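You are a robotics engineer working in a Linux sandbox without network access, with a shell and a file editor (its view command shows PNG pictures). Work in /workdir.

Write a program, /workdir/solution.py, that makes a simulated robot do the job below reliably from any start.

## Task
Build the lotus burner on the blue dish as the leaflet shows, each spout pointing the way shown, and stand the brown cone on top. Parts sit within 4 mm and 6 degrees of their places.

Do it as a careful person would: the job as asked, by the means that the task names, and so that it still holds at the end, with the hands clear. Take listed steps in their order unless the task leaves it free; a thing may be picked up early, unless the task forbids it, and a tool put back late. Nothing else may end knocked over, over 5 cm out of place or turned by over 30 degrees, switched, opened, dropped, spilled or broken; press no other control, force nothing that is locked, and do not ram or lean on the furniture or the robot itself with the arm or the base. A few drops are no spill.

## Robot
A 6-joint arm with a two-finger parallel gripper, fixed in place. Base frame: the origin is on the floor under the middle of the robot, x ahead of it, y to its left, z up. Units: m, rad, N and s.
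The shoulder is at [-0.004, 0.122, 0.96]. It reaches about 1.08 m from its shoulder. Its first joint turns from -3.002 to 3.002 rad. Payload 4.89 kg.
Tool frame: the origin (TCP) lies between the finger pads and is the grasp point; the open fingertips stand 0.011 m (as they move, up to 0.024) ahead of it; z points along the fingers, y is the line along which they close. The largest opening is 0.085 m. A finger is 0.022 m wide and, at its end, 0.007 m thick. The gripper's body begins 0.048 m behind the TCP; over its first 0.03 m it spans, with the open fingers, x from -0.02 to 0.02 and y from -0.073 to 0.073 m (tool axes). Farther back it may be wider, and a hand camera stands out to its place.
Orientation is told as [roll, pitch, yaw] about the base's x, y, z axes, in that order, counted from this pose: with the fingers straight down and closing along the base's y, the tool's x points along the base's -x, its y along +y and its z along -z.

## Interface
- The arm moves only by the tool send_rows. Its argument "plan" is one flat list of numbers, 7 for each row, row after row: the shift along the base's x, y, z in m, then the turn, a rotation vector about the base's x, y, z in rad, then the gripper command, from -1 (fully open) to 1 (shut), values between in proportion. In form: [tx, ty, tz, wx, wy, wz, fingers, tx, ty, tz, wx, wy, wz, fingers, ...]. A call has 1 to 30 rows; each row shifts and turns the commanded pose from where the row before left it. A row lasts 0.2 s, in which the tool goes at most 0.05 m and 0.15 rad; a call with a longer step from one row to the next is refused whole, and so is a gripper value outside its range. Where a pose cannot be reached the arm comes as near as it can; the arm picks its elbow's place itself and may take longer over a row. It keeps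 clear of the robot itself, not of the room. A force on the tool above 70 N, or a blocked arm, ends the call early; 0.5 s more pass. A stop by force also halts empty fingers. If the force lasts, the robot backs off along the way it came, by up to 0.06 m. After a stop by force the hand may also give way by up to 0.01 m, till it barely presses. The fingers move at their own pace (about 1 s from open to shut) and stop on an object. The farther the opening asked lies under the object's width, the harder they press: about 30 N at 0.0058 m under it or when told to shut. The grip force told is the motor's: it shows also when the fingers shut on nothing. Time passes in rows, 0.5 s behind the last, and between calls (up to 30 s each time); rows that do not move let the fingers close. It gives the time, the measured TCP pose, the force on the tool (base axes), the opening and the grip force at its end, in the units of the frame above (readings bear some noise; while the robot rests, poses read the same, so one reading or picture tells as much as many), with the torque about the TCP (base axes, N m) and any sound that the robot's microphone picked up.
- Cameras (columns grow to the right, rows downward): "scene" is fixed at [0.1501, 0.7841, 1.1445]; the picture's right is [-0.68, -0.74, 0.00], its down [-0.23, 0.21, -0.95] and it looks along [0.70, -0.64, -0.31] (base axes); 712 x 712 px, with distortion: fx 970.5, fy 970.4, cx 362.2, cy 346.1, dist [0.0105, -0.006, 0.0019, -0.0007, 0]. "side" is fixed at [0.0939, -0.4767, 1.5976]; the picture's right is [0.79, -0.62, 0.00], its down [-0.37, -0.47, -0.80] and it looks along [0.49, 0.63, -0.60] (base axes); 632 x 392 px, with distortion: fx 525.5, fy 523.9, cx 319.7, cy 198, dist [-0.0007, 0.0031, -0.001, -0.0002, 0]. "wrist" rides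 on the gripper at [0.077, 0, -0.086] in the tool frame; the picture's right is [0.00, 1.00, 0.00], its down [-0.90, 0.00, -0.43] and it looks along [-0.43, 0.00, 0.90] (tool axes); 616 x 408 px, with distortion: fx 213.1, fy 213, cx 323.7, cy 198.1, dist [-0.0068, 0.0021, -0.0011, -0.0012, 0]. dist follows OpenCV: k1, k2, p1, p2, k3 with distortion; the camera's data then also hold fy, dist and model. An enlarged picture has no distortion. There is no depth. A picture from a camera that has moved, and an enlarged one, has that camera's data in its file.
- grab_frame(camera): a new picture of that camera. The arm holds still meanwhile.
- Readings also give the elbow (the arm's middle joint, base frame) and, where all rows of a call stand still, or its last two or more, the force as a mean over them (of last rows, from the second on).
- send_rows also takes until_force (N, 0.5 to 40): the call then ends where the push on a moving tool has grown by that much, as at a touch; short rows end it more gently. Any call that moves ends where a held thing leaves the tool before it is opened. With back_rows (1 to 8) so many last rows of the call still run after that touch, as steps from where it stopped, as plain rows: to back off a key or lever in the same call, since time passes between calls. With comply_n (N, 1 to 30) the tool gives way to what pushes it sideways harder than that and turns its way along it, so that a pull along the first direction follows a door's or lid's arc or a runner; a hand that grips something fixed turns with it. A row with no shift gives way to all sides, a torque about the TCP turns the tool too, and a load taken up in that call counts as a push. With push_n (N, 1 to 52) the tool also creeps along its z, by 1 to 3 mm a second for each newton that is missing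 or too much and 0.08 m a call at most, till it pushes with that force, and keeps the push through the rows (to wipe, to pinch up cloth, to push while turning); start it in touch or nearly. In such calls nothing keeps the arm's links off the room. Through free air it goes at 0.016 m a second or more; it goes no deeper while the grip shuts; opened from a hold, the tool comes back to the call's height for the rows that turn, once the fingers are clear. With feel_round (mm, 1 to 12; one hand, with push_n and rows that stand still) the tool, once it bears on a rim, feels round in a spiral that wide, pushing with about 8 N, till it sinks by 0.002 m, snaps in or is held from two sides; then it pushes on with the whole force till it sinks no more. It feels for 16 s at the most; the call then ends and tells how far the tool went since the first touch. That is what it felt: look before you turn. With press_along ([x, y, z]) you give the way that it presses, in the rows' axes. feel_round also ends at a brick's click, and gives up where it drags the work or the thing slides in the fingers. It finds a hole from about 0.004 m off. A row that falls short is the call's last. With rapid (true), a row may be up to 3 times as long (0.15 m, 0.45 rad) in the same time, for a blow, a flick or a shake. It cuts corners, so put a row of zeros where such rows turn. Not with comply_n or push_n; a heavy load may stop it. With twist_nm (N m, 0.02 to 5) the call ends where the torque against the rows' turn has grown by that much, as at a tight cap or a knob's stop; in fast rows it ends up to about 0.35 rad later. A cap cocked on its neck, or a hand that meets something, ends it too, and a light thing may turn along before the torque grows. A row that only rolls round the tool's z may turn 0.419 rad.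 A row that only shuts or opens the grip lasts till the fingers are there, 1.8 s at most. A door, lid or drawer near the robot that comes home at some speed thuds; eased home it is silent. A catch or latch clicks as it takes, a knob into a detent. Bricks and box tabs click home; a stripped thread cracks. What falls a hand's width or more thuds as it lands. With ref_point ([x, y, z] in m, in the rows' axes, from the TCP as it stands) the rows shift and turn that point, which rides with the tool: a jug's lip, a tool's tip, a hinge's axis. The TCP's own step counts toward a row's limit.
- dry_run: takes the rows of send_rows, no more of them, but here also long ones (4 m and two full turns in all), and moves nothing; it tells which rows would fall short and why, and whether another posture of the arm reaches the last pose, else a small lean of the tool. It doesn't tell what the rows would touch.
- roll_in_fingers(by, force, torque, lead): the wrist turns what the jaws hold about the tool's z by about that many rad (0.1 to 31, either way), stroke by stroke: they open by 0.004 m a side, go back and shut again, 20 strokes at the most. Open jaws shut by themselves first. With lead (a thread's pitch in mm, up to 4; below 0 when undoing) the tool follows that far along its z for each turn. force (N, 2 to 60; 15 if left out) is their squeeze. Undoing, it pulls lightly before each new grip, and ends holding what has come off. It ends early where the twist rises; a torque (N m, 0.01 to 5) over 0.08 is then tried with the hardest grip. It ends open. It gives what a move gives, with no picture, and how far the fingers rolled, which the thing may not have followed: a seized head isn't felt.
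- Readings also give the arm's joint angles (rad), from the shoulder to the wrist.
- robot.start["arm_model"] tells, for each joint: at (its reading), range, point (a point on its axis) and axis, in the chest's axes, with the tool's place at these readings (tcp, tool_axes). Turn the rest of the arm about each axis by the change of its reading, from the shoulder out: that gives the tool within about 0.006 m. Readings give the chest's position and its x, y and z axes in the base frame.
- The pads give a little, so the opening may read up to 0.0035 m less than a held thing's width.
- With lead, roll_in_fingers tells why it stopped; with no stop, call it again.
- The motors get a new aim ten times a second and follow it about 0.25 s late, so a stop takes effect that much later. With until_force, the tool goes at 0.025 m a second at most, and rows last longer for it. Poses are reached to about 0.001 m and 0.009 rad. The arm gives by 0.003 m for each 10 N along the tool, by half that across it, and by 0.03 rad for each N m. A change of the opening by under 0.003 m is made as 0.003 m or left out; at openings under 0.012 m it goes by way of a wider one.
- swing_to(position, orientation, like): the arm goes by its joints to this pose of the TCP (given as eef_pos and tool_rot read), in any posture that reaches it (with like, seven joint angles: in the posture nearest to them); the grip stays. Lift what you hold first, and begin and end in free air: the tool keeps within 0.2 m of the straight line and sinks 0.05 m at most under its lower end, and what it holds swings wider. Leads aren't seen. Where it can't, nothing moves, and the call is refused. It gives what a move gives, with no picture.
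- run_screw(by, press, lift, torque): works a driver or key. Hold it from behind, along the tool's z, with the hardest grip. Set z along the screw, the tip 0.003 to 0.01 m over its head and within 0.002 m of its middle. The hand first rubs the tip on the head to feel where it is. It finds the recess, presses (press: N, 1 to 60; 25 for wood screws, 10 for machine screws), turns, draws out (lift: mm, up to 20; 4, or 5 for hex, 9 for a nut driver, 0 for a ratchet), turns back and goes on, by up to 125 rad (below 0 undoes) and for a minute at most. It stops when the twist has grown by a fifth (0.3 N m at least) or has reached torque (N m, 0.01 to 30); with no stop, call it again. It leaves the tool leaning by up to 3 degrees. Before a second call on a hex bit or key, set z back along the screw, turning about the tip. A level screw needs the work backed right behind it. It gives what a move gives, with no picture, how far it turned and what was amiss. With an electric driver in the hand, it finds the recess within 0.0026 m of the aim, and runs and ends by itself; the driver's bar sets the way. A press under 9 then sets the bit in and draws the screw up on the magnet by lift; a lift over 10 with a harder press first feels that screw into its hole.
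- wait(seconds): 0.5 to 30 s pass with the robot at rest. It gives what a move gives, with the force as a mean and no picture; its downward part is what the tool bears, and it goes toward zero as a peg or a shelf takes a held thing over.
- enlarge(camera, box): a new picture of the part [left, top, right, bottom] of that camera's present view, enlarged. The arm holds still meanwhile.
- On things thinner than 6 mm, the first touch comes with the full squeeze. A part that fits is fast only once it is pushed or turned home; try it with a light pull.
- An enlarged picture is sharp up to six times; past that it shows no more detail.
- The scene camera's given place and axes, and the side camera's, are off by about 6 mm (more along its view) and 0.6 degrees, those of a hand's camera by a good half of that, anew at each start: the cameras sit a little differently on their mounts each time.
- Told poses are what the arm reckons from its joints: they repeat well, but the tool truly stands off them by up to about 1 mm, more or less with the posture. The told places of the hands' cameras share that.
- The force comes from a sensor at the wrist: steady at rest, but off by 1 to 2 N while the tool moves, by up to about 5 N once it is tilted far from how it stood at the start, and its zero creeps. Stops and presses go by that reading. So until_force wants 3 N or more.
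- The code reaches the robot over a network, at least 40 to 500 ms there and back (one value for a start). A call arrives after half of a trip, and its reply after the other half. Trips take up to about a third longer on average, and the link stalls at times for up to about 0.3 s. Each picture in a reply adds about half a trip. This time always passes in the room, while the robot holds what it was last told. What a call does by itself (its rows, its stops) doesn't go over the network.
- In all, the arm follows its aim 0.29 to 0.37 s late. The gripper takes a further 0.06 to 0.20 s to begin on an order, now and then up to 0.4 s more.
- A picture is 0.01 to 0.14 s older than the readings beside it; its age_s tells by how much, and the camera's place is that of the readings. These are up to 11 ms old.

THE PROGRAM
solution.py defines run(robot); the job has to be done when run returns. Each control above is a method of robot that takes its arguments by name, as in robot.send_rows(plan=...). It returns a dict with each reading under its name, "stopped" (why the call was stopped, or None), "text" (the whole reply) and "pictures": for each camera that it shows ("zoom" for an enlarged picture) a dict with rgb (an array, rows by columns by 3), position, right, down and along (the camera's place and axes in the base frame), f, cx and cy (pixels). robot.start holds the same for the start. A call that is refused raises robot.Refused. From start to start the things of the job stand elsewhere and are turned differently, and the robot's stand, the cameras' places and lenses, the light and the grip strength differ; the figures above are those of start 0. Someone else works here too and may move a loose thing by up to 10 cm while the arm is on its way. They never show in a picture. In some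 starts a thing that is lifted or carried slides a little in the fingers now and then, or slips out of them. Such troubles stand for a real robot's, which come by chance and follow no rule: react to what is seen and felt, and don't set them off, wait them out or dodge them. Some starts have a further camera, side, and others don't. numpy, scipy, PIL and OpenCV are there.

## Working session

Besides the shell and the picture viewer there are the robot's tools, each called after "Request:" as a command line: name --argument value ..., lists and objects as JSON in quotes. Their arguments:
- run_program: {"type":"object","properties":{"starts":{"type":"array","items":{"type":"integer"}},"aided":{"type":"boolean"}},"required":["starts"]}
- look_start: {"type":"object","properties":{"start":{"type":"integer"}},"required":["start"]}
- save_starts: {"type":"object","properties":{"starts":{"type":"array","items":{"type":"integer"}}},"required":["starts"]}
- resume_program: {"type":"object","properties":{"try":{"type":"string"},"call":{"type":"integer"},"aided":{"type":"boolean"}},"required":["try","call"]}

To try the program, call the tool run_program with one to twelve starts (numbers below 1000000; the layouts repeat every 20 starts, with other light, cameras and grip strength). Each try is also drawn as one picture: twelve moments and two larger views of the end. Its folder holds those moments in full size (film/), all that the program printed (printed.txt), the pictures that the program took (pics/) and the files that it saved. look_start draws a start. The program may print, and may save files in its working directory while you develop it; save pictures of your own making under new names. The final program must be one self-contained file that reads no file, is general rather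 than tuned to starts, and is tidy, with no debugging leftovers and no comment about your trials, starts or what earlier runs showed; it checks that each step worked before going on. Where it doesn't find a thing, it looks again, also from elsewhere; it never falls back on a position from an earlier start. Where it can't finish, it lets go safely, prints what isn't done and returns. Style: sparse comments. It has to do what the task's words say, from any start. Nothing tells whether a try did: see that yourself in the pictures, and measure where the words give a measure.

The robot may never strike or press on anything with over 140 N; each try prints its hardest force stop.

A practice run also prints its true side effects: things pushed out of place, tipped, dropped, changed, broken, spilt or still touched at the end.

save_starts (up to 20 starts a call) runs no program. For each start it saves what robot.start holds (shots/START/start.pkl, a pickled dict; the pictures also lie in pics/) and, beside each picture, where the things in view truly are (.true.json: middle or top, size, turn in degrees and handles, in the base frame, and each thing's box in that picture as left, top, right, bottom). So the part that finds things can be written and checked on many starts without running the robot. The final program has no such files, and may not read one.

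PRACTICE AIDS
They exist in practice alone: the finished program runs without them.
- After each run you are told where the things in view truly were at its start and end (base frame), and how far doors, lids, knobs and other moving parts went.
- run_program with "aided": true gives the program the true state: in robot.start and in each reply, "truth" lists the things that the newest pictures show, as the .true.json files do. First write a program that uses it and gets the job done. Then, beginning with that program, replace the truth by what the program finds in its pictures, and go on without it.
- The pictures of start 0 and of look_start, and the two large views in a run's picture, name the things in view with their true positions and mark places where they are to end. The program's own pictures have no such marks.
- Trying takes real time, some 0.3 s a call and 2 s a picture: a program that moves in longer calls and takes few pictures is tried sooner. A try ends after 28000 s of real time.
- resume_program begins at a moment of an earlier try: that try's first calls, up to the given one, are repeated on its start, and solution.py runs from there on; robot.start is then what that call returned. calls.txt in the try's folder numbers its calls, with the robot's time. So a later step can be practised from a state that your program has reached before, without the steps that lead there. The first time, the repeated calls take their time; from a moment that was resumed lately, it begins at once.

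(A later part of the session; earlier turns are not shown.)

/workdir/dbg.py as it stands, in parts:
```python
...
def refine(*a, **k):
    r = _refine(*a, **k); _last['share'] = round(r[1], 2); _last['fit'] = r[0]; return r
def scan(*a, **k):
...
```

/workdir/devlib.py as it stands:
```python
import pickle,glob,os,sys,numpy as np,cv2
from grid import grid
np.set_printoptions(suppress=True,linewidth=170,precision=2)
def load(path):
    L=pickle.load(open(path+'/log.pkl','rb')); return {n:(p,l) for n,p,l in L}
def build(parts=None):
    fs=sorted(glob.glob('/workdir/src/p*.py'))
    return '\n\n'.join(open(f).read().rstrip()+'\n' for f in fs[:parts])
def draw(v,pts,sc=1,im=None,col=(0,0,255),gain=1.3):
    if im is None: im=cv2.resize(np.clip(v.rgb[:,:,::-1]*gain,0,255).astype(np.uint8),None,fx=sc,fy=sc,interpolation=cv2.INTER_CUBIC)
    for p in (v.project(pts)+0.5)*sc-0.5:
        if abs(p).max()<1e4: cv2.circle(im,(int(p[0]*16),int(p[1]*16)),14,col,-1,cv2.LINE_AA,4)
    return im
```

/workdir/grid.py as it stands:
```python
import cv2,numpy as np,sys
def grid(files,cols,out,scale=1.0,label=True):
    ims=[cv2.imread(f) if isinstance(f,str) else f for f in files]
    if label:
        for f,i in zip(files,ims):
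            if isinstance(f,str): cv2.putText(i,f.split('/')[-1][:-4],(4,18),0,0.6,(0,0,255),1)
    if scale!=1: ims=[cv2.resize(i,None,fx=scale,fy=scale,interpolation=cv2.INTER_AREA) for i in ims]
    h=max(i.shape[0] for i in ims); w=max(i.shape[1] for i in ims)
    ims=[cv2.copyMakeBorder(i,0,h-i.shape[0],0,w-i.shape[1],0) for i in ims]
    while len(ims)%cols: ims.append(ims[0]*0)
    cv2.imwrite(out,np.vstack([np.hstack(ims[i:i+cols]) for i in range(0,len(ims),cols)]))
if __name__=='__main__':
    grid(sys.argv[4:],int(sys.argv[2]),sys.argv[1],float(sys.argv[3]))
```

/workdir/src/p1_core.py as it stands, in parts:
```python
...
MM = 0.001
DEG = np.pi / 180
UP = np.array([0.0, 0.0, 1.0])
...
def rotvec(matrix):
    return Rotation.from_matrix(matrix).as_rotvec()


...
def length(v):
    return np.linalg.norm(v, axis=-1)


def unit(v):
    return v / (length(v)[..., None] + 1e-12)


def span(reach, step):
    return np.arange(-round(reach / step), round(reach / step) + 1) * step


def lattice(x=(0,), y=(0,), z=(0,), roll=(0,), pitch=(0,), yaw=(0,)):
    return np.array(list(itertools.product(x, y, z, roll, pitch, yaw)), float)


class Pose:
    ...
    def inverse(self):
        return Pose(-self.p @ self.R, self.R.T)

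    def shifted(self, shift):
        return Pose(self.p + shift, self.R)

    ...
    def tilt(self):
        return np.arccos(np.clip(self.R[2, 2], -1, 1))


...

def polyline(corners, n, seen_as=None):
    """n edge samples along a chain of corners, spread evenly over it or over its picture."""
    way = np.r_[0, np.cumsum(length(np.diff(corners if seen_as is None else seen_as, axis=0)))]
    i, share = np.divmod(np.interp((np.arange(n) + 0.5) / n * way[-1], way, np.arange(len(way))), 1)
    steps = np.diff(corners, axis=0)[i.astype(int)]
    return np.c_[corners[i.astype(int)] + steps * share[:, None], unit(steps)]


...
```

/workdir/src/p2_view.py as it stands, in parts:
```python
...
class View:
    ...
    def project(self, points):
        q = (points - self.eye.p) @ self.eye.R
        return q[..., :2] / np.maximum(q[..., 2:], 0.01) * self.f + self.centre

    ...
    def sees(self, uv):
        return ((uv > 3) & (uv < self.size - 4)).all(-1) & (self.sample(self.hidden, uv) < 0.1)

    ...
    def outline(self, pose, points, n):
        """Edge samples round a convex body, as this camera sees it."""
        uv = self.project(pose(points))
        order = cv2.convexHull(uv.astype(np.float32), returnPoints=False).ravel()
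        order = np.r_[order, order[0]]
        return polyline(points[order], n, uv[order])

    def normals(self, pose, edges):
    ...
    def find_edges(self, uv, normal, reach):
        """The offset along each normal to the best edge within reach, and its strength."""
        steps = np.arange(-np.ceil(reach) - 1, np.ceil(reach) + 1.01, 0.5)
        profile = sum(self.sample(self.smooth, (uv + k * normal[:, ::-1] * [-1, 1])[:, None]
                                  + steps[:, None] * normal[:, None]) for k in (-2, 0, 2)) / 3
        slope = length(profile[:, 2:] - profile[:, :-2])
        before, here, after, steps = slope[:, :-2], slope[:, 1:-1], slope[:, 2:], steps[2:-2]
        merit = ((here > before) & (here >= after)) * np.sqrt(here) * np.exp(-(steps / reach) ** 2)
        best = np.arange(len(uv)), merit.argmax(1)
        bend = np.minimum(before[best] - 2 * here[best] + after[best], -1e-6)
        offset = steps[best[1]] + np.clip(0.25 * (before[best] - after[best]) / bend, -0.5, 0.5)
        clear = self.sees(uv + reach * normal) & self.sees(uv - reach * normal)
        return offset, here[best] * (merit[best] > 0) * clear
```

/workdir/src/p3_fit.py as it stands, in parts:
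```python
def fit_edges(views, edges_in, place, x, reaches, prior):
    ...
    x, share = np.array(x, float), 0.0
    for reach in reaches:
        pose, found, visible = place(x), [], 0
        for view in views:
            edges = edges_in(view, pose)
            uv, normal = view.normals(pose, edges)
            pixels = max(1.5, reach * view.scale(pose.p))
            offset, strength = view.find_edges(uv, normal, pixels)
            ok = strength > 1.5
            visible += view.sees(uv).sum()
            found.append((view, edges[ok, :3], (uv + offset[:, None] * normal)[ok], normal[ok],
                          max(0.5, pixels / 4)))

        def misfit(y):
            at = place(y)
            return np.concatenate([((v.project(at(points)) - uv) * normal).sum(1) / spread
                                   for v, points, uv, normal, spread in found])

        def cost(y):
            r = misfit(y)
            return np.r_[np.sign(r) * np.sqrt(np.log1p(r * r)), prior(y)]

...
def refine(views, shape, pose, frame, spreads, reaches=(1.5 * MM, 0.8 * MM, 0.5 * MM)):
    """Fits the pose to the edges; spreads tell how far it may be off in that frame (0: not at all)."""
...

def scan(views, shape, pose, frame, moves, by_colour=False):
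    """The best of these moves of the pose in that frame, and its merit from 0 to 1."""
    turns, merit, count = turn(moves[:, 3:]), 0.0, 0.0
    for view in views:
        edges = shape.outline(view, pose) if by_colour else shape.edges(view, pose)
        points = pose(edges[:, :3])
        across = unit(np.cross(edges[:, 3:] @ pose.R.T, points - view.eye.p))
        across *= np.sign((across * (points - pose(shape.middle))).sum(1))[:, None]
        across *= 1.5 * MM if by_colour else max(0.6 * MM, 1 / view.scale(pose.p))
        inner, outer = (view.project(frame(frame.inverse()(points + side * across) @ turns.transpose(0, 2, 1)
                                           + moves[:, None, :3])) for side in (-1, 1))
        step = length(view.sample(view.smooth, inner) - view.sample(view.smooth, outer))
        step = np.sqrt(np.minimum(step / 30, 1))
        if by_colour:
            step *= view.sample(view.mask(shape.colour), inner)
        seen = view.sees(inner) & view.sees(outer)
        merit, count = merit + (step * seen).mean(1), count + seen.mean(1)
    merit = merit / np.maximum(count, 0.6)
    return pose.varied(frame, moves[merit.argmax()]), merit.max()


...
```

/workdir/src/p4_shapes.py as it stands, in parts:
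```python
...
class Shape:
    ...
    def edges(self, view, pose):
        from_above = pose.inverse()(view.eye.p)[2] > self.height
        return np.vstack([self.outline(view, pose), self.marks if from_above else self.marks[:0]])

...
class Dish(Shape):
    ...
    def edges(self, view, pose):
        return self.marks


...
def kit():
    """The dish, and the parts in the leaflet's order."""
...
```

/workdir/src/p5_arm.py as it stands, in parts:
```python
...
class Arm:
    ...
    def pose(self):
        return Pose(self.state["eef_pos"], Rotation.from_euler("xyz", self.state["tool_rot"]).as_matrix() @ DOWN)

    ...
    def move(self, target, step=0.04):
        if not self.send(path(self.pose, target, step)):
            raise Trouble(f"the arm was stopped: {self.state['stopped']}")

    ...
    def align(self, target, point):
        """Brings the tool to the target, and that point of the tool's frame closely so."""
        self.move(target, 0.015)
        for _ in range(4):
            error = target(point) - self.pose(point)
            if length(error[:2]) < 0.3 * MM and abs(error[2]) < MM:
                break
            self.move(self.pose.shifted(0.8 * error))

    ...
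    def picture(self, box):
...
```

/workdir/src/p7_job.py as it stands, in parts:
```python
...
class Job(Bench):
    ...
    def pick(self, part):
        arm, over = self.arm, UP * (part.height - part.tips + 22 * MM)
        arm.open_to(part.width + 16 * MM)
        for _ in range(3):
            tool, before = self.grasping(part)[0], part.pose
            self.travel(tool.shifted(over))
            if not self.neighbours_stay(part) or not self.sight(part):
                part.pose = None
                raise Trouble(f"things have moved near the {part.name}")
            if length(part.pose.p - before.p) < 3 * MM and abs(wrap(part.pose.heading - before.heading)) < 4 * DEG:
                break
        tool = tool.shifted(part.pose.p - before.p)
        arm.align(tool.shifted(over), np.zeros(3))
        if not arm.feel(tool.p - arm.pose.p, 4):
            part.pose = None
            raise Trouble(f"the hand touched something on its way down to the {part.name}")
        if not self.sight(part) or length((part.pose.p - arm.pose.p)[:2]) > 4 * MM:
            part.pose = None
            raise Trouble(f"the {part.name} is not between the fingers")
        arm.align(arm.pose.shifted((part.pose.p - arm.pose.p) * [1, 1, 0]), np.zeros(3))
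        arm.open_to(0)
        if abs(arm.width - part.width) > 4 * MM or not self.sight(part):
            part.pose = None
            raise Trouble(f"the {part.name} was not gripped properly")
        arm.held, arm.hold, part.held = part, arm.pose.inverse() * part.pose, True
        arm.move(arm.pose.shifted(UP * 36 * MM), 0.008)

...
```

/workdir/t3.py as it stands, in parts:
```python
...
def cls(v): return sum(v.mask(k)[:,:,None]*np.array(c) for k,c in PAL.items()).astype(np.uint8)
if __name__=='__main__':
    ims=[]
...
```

Request:
run_program --starts '[110]' --aided true

```text
start 110: the program ran to its end; ended at 356 s after 301 calls; force stops 0; side effects: burner stem top is still touched; picture: runs/006_start110/film.png
truly, at the start (base frame, m): short brass stem middle [0.604, 0.214, 0.763], turned 78.0 degrees; green leaf bowl middle [0.826, 0.068, 0.755], turned 11.0 degrees; medium brass stem middle [0.718, 0.479, 0.781], turned 95.0 degrees; yellow leaf bowl middle [0.697, 0.115, 0.755], turned -61.0 degrees; long brass stem middle [0.762, 0.483, 0.799], turned 95.0 degrees; pink leaf bowl middle [0.833, 0.153, 0.755], turned -120.0 degrees; brown smoke-fall cone middle [0.658, 0.272, 0.761], turned -168.0 degrees; sampler box left lid wing middle [0.687, -0.163, 0.741], turned to 0.0 degrees (shut 90.0, open 0.0); sampler box lid flap middle [0.778, -0.056, 0.741], turned to 0.0 degrees (shut 90.0, open 0.0); sampler box lid middle [0.788, -0.157, 0.741], turned to 0.0 degrees (shut 90.0, open 0.0); sampler box left back ear middle [0.687, -0.274, 0.741], turned to 0.0 degrees (shut 90.0, open 0.0); sampler box right lid wing middle [0.888, -0.144, 0.741], turned to 0.0 degrees (shut 90.0, open 0.0); sampler box back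 wall middle [0.798, -0.263, 0.741], turned to -0.0 degrees (shut 90.0, open 0.0)
truly, at the end (base frame, m): short brass stem middle [0.758, 0.312, 0.772], turned 80.0 degrees; green leaf bowl middle [0.826, 0.068, 0.755], turned 11.0 degrees; medium brass stem middle [0.799, 0.29, 0.79], turned 96.0 degrees; yellow leaf bowl middle [0.697, 0.115, 0.755], turned -61.0 degrees; long brass stem middle [0.722, 0.318, 0.94], turned -78.0 degrees; pink leaf bowl middle [0.833, 0.153, 0.755], turned -120.0 degrees; brown smoke-fall cone middle [0.658, 0.272, 0.761], turned -168.0 degrees; blue pond dish middle [0.768, 0.318, 0.754], turned -85.0 degrees; burner leaflet middle [0.971, 0.276, 0.873], turned -84.0 degrees
truly, parts that move: sampler box left lid wing turns from 90 (shut) to 0 (open) degrees: 0 at the start, 0 to 0 on the way, 0 at the end; sampler box lid flap turns from 90 (shut) to 0 (open) degrees: 0 at the start, 0 to 0 on the way, 0 at the end; sampler box lid turns from 90 (shut) to 0 (open) degrees: 0 at the start, 0 to 0 on the way, 0 at the end; sampler box left back ear turns from 90 (shut) to 0 (open) degrees: 0 at the start, 0 to 0 on the way, 0 at the end; sampler box right lid wing turns from 90 (shut) to 0 (open) degrees: 0 at the start, 0 to 0 on the way, 0 at the end; sampler box back wall turns from 90 (shut) to 0 (open) degrees: -0 at the start, -0 to -0 on the way, -0 at the end; sampler box right back ear turns from 90 (shut) to 0 (open) degrees: 0 at the start, 0 to 0 on the way, 0 at the end
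 down
#201   dish True 0.9 [ 0.15  0.4  -0.09]
#202   hold CHANGED [np.float64(0.85), np.float64(0.85), np.float64(0.91)] 0.68 foot [ 3.7   0.63 -4.94] rot [-0.07  2.33 -0.  ] w 0.0115 vs truth [-1.2 -1.  57.9] 
#210   feel False [ 0.04  0.44 77.75] F [0.4, 0.0, 1.0]
the long stem touched something on its way down
#214   dish True 0.88 [-0.38 -0.21  0.03]
#215   hold  [np.float64(0.91), np.float64(0.91), np.float64(0.9)] 0.57 foot [-4.86  0.13 -0.07] rot [-0.27 -3.21  0.01] w 0.0115 vs truth [ 2.  -0.  57.6] 
#222   feel False [-0.3  -0.13 77.25] F [0.5, -0.1, 1.3]
the long stem touched something on its way down
#226   dish True 0.89 [ 0.26 -0.35  0.11]
#227   hold  [np.float64(0.92), np.float64(0.92), np.float64(0.91)] 0.68 foot [ 1.18 -0.31 -0.32] rot [ 0.03  0.11 -0.  ] w 0.0115 vs truth [ 2.1  0.7 57.4] 
#234   feel False [-0.07 -0.02 77.04] F [0.1, 0.1, 0.8]
the long stem touched something on its way down
#238   dish True 0.82 [-0.57  0.67  0.07]
#239   hold  [np.float64(0.92), np.float64(0.92), np.float64(0.93)] 0.63 foot [-0.02 -0.59 -0.67] rot [ 0.1  -1.01 -0.  ] w 0.0115 vs truth [ 2.   0.9 56.8] 
#246   feel False [ 0.66  0.33 76.88] F [0.4, 0.4, 1.0]
the long stem touched something on its way down
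#250   dish True 0.89 [ 0.26 -0.58 -0.16]
#251   hold  [np.float64(0.92), np.float64(0.93), np.float64(0.93)] 0.51 foot [-6.15 -0.02 -0.24] rot [-0.26 -4.    0.01] w 0.0115 vs truth [ 2.5  2.2 58.7] 
#258   feel False [-0.15  0.99 77.74] F [0.3, 0.2, 1.0]
the long stem touched something on its way down
#262   dish True 0.89 [-0.13 -0.13  0.02]
#263   hold  [np.float64(0.9), np.float64(0.92), np.float64(0.91)] 0.61 foot [-2.58  0.47 -2.25] rot [-0.28 -4.2   0.01] w 0.0115 vs truth [ 4.4  4.6 58.6] 
#270   feel False [-0.3 -0.3 57.1] F [0.5, 0.5, 1.3]
the long stem touched something on its way down
#274   dish False 0.48 [ 0.69  0.31 -0.03]
#280   dish True 0.89 [-0.31 -0.29 -0.01]
#281   hold  [np.float64(0.94), np.float64(0.96), np.float64(0.96)] 0.57 foot [-1.09 -0.46 -1.32] rot [ 0.36 -1.96 -0.01] w 0.0112 vs truth [-5.6  4.  60.3] 
#285   feel False [ 0.58 -0.2  59.27] F [0.2, 0.2, 1.2]
the long stem touched something on its way down
#289   dish True 0.88 [-0.24  0.98 -0.06]
#290   hold  [np.float64(0.95), np.float64(0.96), np.float64(0.94)] 0.61 foot [-6.62  0.27 -4.32] rot [-0.14 -6.8   0.01] w 0.0112 vs truth [-7.9  4.9 58.8] 
#297   feel False [-0.1  -0.44 59.14] F [0.3, 0.5, 1.3]
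the long stem touched something on its way down
cpu 24 calls 302
```

```bash
cd /workdir && sed -i 's/round(r\[1\], 2)/round(float(r[1]), 2)/g' dbg.py && head -62 runs/006_start110/printed.txt | sed 's/np.float64//g'
```

```text
#25 cal [767.98 317.31 740.15] -84.5 [ 0.47 -1.35  7.83 -3.89  4.16 -7.13]
#25 survey [('sho', [604.0, 214.0]), ('med', [717.0, 478.0]), ('lon', [762.0, 482.0]), ('gre', [820.0, 67.0]), ('yel', [695.0, 120.0]), ('pin', [837.0, 158.0]), ('bro', [658.0, 271.0])] ['leaflet', 'rack']
#27 grasp short stem yaw 96 room 14.0
#31   sight short stem True 1.0 0.78 [-0.02 -0.98] 0.0 vs truth [ 0.3 -1.4  0.2] 
#38   sight short stem True 1.0 0.93 [-0.29  0.08] 0.0 vs truth [-0.  -1.3  0.2] 
#46   sight short stem True 1.0 0.62 [-0.48 -0.44] 0.0 vs truth [-0.5 -0.8  0.2] 
#51   dish True 0.93 [ 0.37 -0.29 -0.44]
#52   hold  [(0.95), (0.96), (0.95)] 0.64 foot [-3.94 -0.27  6.86] rot [0.12 3.62 0.  ] w 0.0121 vs truth [-0.5 -0.9  0.5] 
#60   hold  [(0.95), (0.96), (0.96)] 0.62 foot [-3.74 -0.12  7.77] rot [0.06 4.18 0.  ] w 0.0121 vs truth [ 0.  -0.6  0.8] 
#66   feel False [-0.06 -0.81  0.5 ] F [0.0, -0.3, 1.1]
#70   sight short stem True 0.77 0.93 [0.29 0.25] 0.0 vs truth [ 0.4 -0.5  0.7] 
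#70 PLACED short stem [0.78 0.  ] t 82.3
#72 grasp medium stem yaw 160 room 13.8
#77   sight medium stem True 1.0 0.88 [ 0.36 -0.15] 0.0 vs truth [-0.5 -0.9  0.2] 
#84   sight medium stem True 0.99 0.94 [0.63 0.02] 0.0 vs truth [ 0.1 -0.9  0.2] 
#92   sight medium stem True 0.98 0.58 [-0.13  0.12] 0.0 vs truth [-0.  -0.8  0.2] 
#96   dish True 0.9 [-0.48  0.54  0.41]
#97   hold  [(0.96), (0.91), (0.97)] 0.55 foot [-4.75 -0.47  9.61] rot [ 0.21 -3.6  -0.01] w 0.0121 vs truth [ 0.5 -0.8  0.6] 
#101   hold  [(0.98), (0.98), (0.98)] 0.61 foot [-1.1  -0.2   3.06] rot [0.31 1.81 0.01] w 0.0121 vs truth [ 0.3 -0.7  0.3] 
#105   feel False [-0.17 -0.69 -0.  ] F [0.4, -0.2, 0.7]
#109   sight medium stem True 0.74 0.87 [-0.36  0.26] 0.0 vs truth [ 0.4 -0.1  0.1] 
#109 PLACED medium stem [0.69 0.  ] t 127.2
#111 grasp long stem yaw 160 room 14.0
#115   sight long stem True 0.98 0.84 [ 0.69 -0.24] 0.0 vs truth [ 0.5 -0.7  0.2] 
#120   sight long stem True 0.98 0.86 [-0.   0.1] 0.0 vs truth [ 0.5 -0.6  0.2] 
#124   sight long stem True 0.98 0.69 [ 0.1  -0.32] 0.0 vs truth [0.6 0.  0.2] 
#128   dish True 0.85 [-0.   -0.35  0.05]
#129   hold CHANGED [(0.78), (0.9), (0.93)] 0.59 foot [  0.97  -0.71 -11.18] rot [0.35 3.93 0.01] w 0.0115 vs truth [-2.4  0.3 33.8] 
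#137   feel False [ 0.19  0.05 53.29] F [0.7, -0.5, 1.4]
the long stem touched something on its way down
#140   dish True 0.77 [-0.6  -0.33  0.07]
#141   hold CHANGED [(0.78), (0.85), (0.87)] 0.51 foot [  4.2    0.29 -10.85] rot [-0.19  6.37 -0.01] w 0.0115 vs truth [-1.1  0.1 43.8] 
#149   feel False [-0.29  0.14 63.32] F [0.5, -0.2, 0.2]
the long stem touched something on its way down
#153   dish True 0.94 [ 0.23 -0.13 -0.16]
#154   hold CHANGED [(0.79), (0.83), (0.85)] 0.54 foot [-1.85  0.16 -8.44] rot [-0.17  1.71 -0.  ] w 0.0115 vs truth [ 2.1 -0.6 52.5] 
#159   feel False [-0.02 -0.1  71.64] F [0.3, 0.1, 1.0]
the long stem touched something on its way down
#163   dish True 0.91 [0.34 0.06 0.06]
#164   hold CHANGED [(0.84), (0.9), (0.9)] 0.53 foot [ 3.48 -0.23 -9.31] rot [-0.   -0.15  0.  ] w 0.0115 vs truth [ 6.9  5.4 60.3] 
#172   feel False [-0.13  0.28 59.69] F [0.5, -0.1, 1.2]
the long stem touched something on its way down
#176   dish True 0.86 [ 0.04 -0.11 -0.01]
#177   hold CHANGED [(0.83), (0.9), (0.91)] 0.67 foot [-11.04   0.08   9.78] rot [ -0.28 -10.2    0.02] w 0.0115 vs truth [ 4.6  3.7 51.8] 
#185   feel False [-0.52 -0.26 54.05] F [-0.1, -0.6, 0.8]
the long stem touched something on its way down
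#189   dish True 0.9 [0.04 0.13 0.09]
#190   hold  [(0.87), (0.89), (0.93)] 0.46 foot [ 8.42  0.89 -5.11] rot [-0.48  7.77 -0.03] w 0.0115 vs truth [-2.6 -2.1 53.1] 
#197   feel False [ 0.46 -0.49 56.12] F [0.0, -0.4, 0.9]
the long stem touched something on its way down
#201   dish True 0.9 [ 0.15  0.4  -0.09]
#202   hold CHANGED [(0.85), (0.85), (0.91)] 0.68 foot [ 3.7   0.63 -4.94] rot [-0.07  2.33 -0.  ] w 0.0115 vs truth [-1.2 -1.  57.9] 
#210   feel False [ 0.04  0.44 77.75] F [0.4, 0.0, 1.0]
the long stem touched something on its way down
#214   dish True 0.88 [-0.38 -0.21  0.03]
#215   hold  [(0.91), (0.91), (0.9)] 0.57 foot [-4.86  0.13 -0.07] rot [-0.27 -3.21  0.01] w 0.0115 vs truth [ 2.  -0.  57.6] 
#222   feel False [-0.3  -0.13 77.25] F [0.5, -0.1, 1.3]
the long stem touched something on its way down
#226   dish True 0.89 [ 0.26 -0.35  0.11]
#227   hold  [(0.92), (0.92), (0.91)] 0.68 foot [ 1.18 -0.31 -0.32] rot [ 0.03  0.11 -0.  ] w 0.0115 vs truth [ 2.1  0.7 57.4] 
#234   feel False [-0.07 -0.02 77.04] F [0.1, 0.1, 0.8]
the long stem touched something on its way down
```

View /workdir/runs/006_start110/film.png

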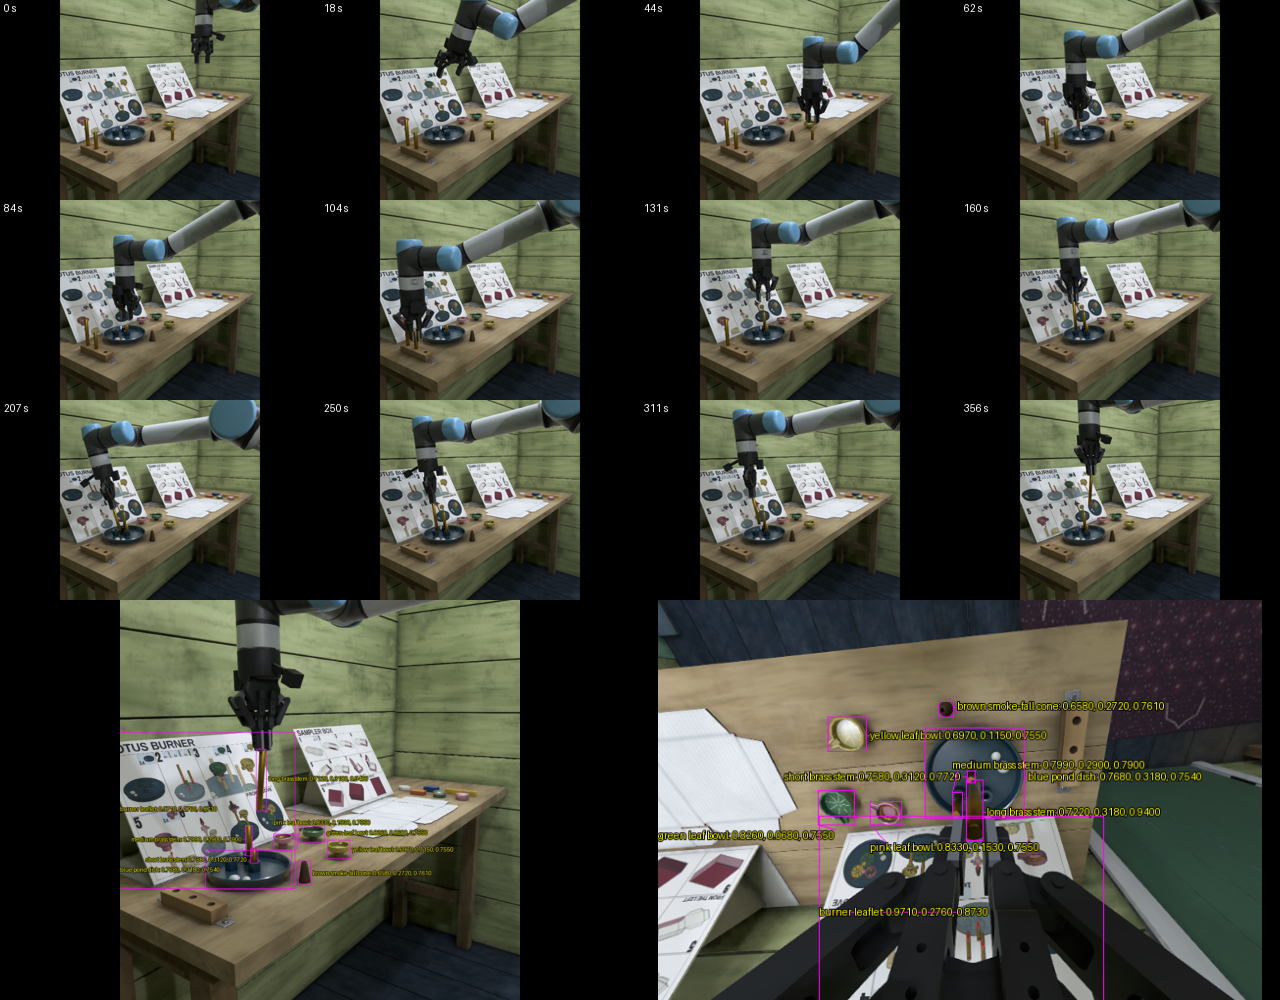

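```bash
cd /workdir && cat >> devlib.py <<'E'
def log(run):
    L=pickle.load(open(glob.glob(f'/workdir/runs/{run}*')[0]+'/log.pkl','rb')); return L
def pic(L,i):
    p=dict(list(L[i][3].values())[0]); p['rgb']=cv2.imdecode(p['rgb'],1); return p
def sheet(L,idx,cols=3,sc=0.9,out='/workdir/tmp/v.png'):
    ims=[]
    for i in idx:
        im=cv2.resize(pic(L,i)['rgb'][:,:,::-1].copy(),(int(616*sc),int(411*sc))); cv2.putText(im,str(i),(4,18),0,0.6,(0,0,255),2); ims.append(im)
    tile(ims,cols,out)
def tile(ims,cols,out='/workdir/tmp/v.png'):
    ims=ims+[ims[0]*0]*(-len(ims)%cols)
    cv2.imwrite(out,np.vstack([np.hstack(ims[i:i+cols]) for i in range(0,len(ims),cols)]))
def calls(L,a,b):
    for i in range(a,b):
        n,k,o,_=L[i]; p=np.reshape(k['plan'],(-1,7)) if 'plan' in k else None
        print(i,n,'' if p is None else (len(p),np.round(p[:,:3].sum(0)*1000,1).tolist(),np.round(p[:,3:6].sum(0),2).tolist(),round(p[-1,6],2)),{a:b for a,b in k.items() if a not in('plan','camera')},*[o.get(x) for x in('time_s','eef_pos','contact_force','width','gripper_force','stopped') if x in o])
E
python3 - <<'E'
from devlib import *
L=log('006'); sheet(L,[52,97,124,129,141,227]); calls(L,120,138)
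for i in (124,129,141): print([t for t in L[i][2]['truth'] if 'long' in t['name']])
E
```

```text
120 enlarge  {'box': [293, 159, 353, 295]} None
121 send_rows (1, [0.2, 0.1, 0.0], [0.0, 0.0, -0.0], np.float64(0.34)) {} 142.2 [0.7623, 0.4823, 0.8547] [0.2, -0.4, 0.9] 0.0285 0.1 None
122 send_rows (1, [0.0, 0.0, 0.0], [0.0, 0.0, 0.0], np.float64(1.0)) {} 143.7 [0.7623, 0.4824, 0.8548] [0.2, -0.2, 0.8] 0.0121 40.5 None
123 send_rows (1, [0.0, 0.0, 0.0], [0.0, 0.0, 0.0], np.float64(1.0)) {} 144.5 [0.7624, 0.4824, 0.8548] [0.4, -0.1, 0.9] 0.0121 41.2 None
124 enlarge  {'box': [293, 159, 353, 295]} None
125 send_rows (5, [0.0, 0.0, 36.0], [0.0, 0.0, 0.0], np.float64(1.0)) {} 146.4 [0.7623, 0.4825, 0.8912] [-0.1, -0.3, -0.9] 0.0115 41.0 None
126 send_rows (2, [0.0, 0.0, 74.6], [0.0, 0.0, 0.0], np.float64(1.0)) {} 147.6 [0.762, 0.4821, 0.9654] [0.3, 0.4, -0.3] 0.0115 40.7 None
127 send_rows (4, [-4.1, -129.0, 0.4], [0.0, -0.0, 0.01], np.float64(1.0)) {} 149.2 [0.7577, 0.3531, 0.9654] [0.2, 0.0, -0.3] 0.0115 40.9 None
128 enlarge  {'box': [296, 85, 396, 187]} None
129 enlarge  {'box': [294, 158, 354, 295]} None
130 send_rows (2, [48.0, -16.8, 0.0], [0.01, 0.08, 0.09], np.float64(1.0)) {} 150.9 [0.8063, 0.3358, 0.9661] [-0.5, -0.3, -0.9] 0.0115 40.7 None
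131 send_rows (1, [-0.6, 0.5, -11.6], [-0.0, -0.01, -0.0], np.float64(1.0)) {} 151.7 [0.806, 0.3373, 0.9539] [0.4, -0.2, 0.4] 0.0115 40.7 None
132 send_rows (1, [-0.3, -1.0, 0.0], [0.0, -0.0, -0.0], np.float64(1.0)) {} 152.6 [0.8059, 0.3359, 0.9536] [0.1, -0.1, -0.1] 0.0115 40.9 None
133 send_rows (1, [-0.6, 0.2, 0.3], [0.0, -0.0, 0.0], np.float64(1.0)) {} 153.4 [0.8052, 0.3365, 0.9543] [-0.1, 0.1, -0.2] 0.0115 41.1 None
134 send_rows (1, [0.0, -0.2, -0.3], [-0.0, 0.0, -0.0], np.float64(1.0)) {} 154.3 [0.8051, 0.3353, 0.9545] [0.1, 0.2, -0.2] 0.0115 40.5 None
135 send_rows (1, [0.1, 0.7, -0.5], [-0.0, 0.0, -0.0], np.float64(1.0)) {} 155.1 [0.8053, 0.3365, 0.9532] [0.2, -0.2, -0.1] 0.0115 40.8 None
136 send_rows (1, [-0.1, -0.2, 0.6], [-0.0, 0.0, -0.0], np.float64(1.0)) {} 156.0 [0.8051, 0.3366, 0.9541] [0.2, -0.5, -0.2] 0.0115 40.5 None
137 send_rows (26, [0.1, -0.4, -75.6], [0.0, 0.0, 0.0], np.float64(1.0)) {'until_force': 4} 160.4 [0.8052, 0.3363, 0.9058] [0.7, -0.5, 1.4] 0.0115 40.9 stopped in row 19: the force on the tool changed by as much as was asked; the commanded pose now lies on the row's line, as far along as the tool got
[{'name': 'long brass stem', 'centre': [0.762, 0.482, 0.799], 'size': [0.012, 0.012, 0.118], 'yaw': 95.0, 'tilt': 0, 'foot_top_z': [0.74, 0.858]}]
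[{'name': 'long brass stem', 'centre': [0.758, 0.354, 0.887], 'size': [0.012, 0.012, 0.118], 'yaw': 85.0, 'tilt': 1, 'foot_top_z': [0.828, 0.946]}]
[{'name': 'long brass stem', 'centre': [0.756, 0.349, 0.877], 'size': [0.012, 0.012, 0.118], 'yaw': 90.0, 'tilt': 5, 'foot_top_z': [0.818, 0.937]}]
```

View /workdir/tmp/v.png

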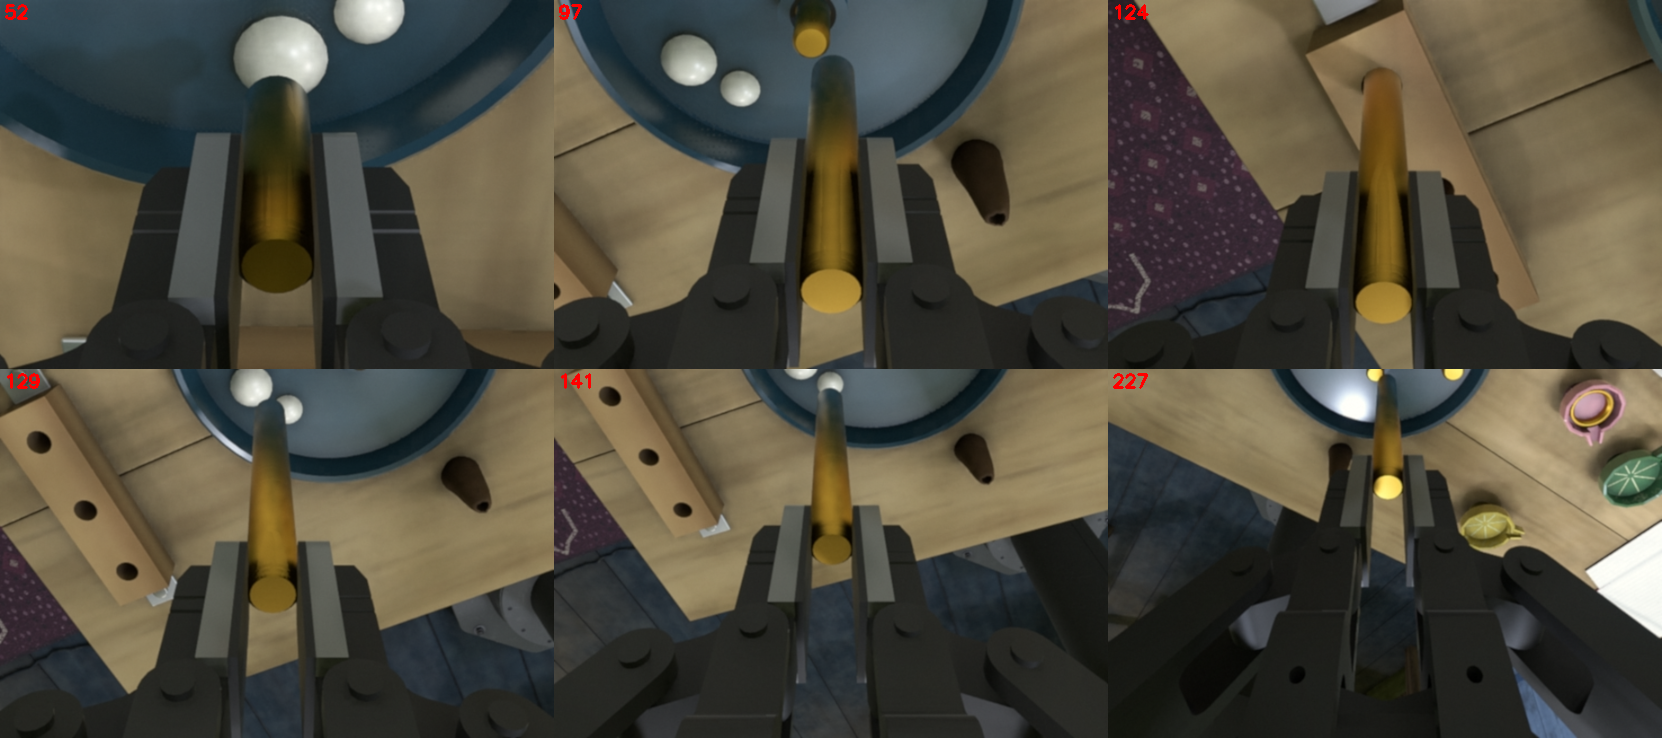

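```bash
cd /workdir
python3 - <<'E'
def sub(f,a,b):
    s=open(f).read(); assert a in s,(f,a); open(f,'w').write(s.replace(a,b))
sub('src/p1_core.py','''def polyline(corners, n, seen_as=None):
    """n edge samples along a chain of corners, spread evenly over it or over its picture."""
    way = np.r_[0, np.cumsum(length(np.diff(corners if seen_as is None else seen_as, axis=0)))]
    i, share = np.divmod(np.interp((np.arange(n) + 0.5) / n * way[-1], way, np.arange(len(way))), 1)
    steps = np.diff(corners, axis=0)[i.astype(int)]
    return np.c_[corners[i.astype(int)] + steps * share[:, None], unit(steps)]
''','''def polyline(corners, n, weights=None):
    """n edge samples along a chain of corners, shared out by the links' lengths or weights."""
    links = np.diff(corners, axis=0)
    way = np.r_[0, np.cumsum(length(links) if weights is None else weights)]
    at = np.interp((np.arange(n) + 0.5) / n * way[-1], way, np.arange(len(way)))
    i = at.astype(int)
    return np.c_[corners[i] + links[i] * (at - i)[:, None], unit(links[i])]
''')
sub('src/p2_view.py','''as this camera sees it."""''','''as this camera sees it; long straight sides get few."""''')
sub('src/p2_view.py','''        return polyline(points[order], n, uv[order])
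''','''        links = length(np.diff(uv[order], axis=0))
        return polyline(points[order], n, np.minimum(links, 1.3 * min(cv2.minAreaRect(uv.astype(np.float32))[1])))
''')
sub('src/p2_view.py','''        clear = self.sees(uv + reach * normal) & self.sees(uv - reach * normal)
        return offset, here[best] * (merit[best] > 0) * clear
''','''        return offset, here[best] * (merit[best] > 0)
''')
sub('src/p3_fit.py','''            ok = strength > 1.5
            visible += view.sees(uv).sum()
''','''            seen = view.sees(uv + pixels * normal) & view.sees(uv - pixels * normal)
            ok, visible = seen & (strength > 1.5), visible + seen.sum()
''')
sub('src/p3_fit.py','''def scan(views, shape, pose, frame, moves, by_colour=False):
    """The best of these moves of the pose in that frame, and its merit from 0 to 1."""''','''def scan(views, shape, pose, frame, moves, by_colour=False, costs=np.zeros(6)):
    """The best of these moves of the pose in that frame, and its merit: 0 to 1, less the move's cost."""''')
sub('src/p3_fit.py','''    merit = merit / np.maximum(count, 0.6)
''','''    merit = merit / np.maximum(count, 0.6) - np.abs(moves) @ costs
''')
sub('src/p5_arm.py','''        for _ in range(4):
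            error = target(point) - self.pose(point)
            if length(error[:2]) < 0.3 * MM and abs(error[2]) < MM:
                break
            self.move(self.pose.shifted(0.8 * error))''','''        for _ in range(3):
            error = target(point) - self.pose(point)
            if length(error[:2]) < 0.5 * MM and abs(error[2]) < 1.5 * MM:
                break
            self.move(self.pose.shifted(0.6 * error))''')
E
cat > t9.py <<'E'
from devlib import *
exec(build())
def mkview(L,i,mount):
    class R:
        start={**L[0][2],'pictures':{'wrist':{**L[0][3]['wrist'],'rgb':cv2.imdecode(L[0][3]['wrist']['rgb'],1)}}}
        def enlarge(s,**k): return {'pictures':{'zoom':pic(L,i)}}
    a=Arm(R()); a.mount=mount; a.state=[L[j][2] for j in range(i) if 'eef_pos' in L[j][2]][-1]
    return a,a.picture([0]*4)
def tr(L,i,name): return [t for t in L[i][2]['truth'] if t['name'].startswith(name)][0]
def held(views,part,pose,tool):
    frame=Pose(pose(UP*(part.tips+8*MM)),tool.R)
    costs=np.array([10,0,0.5,0,0.3,0])
    p,m1=scan(views,part,pose,frame,lattice(span(4*MM,2*MM),[0],np.arange(-12,40)*MM,pitch=span(12*DEG,4*DEG)),True,costs)
    frame=Pose(p(pose.inverse()(frame.p)),tool.R)
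    p,m2=scan(views,part,p,frame,lattice(span(1*MM,.5*MM),span(.3*MM,.3*MM),span(2*MM,.5*MM),pitch=span(4*DEG,.4*DEG)),False,costs)
    p,sh=refine(views,part,p,frame,[.0003,.0003,.002,.003,.005,0],(.6*MM,.4*MM))
    return p,m1,m2,sh
if __name__=='__main__':
    L=log('006'); mount=np.array([0.47,-1.35,7.83,-3.89,4.16,-7.13])*MM; ims=[]
    dish,parts=kit()
    for part,g,idx in((parts[0],46,(52,60)),(parts[1],92,(97,101)),(parts[2],124,(129,141,154,177,227))):
        a,v=mkview(L,g,mount); t=tr(L,g,part.name.split()[0]); p=Pose([*t['centre'][:2],.74015])
        p,_=scan([v],part,p,p,lattice(span(2*MM,.4*MM),span(2*MM,.4*MM))); p,sh=refine([v],part,p,p,[.01,.01,0,0,0,0]); hold=a.pose.inverse()*p; part.held=True
        print(part.name,sh,hold.p*1000)
        for i in idx:
            a,v=mkview(L,i,mount); t=tr(L,i,part.name.split()[0])
            q,*r=held([v],part,a.pose*hold,a.pose); h=a.pose.inverse()*q
            print(' ',i,np.array(r),(h.p-hold.p)*1000,rotvec(h.R@hold.R.T)/DEG,'vs truth',(q(part.middle)-t['centre'])*1000,round(q.tilt/DEG,1),t['tilt'])
            ims.append(cv2.getRectSubPix(draw(v,q(part.edges(v,q)[:,:3]),1.6),(200,650),(float(v.project(q(part.middle))[0]*1.6),325.)))
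    tile(ims,9)
E
python3 t9.py
```

```text
short stem 0.7014925373134329 [ 0.3   0.36 52.55]
  52 [0.57 0.93 0.38] [-11.33  -0.23   2.44] [ -0.01 -11.27   0.  ] vs truth [-0.91  5.99 -2.35] 11.3 0
  60 [0.59 0.93 0.4 ] [-11.67  -0.07   2.79] [ -0.01 -11.94   0.  ] vs truth [-0.48  6.35 -2.45] 11.9 0
medium stem 0.6233766233766234 [-0.45  0.43 76.65]
  97 [0.66 0.89 0.38] [-13.51  -0.28   0.65] [-0.04 -8.86  0.  ] vs truth [-6.17  2.01 -0.57] 8.9 0
  101 [0.69 0.91 0.38] [-18.07  -0.03 -15.82] [ -0.01 -13.6    0.  ] vs truth [-7.52  2.23 14.97] 13.8 0
long stem 0.7926829268292683 [  0.77  -0.25 114.65]
  129 [0.71 0.88 0.5 ] [-12.51  -0.36  17.28] [-0.03 -7.96  0.  ] vs truth [-3.44  0.74  4.92] 7.5 1
  141 [0.7  0.86 0.48] [-13.25  -0.15  17.58] [ 0.01 -8.06 -0.  ] vs truth [-3.88  0.25  4.71] 12.4 5
  154 [0.68 0.9  0.57] [-18.97   0.16  22.69] [-0.15 -8.79  0.01] vs truth [-8.71  0.7   1.19] 19.4 11
  177 [0.52 0.79 0.4 ] [-16.91  -0.02  -9.23] [-0.09 -9.95  0.01] vs truth [ 0.9  -0.19 30.83] 22.0 13
  227 [0.56 0.85 0.45] [14.3  -0.21 38.6 ] [-0.02  8.39 -0.  ] vs truth [  5.8    3.94 -17.22] 4.5 7
```

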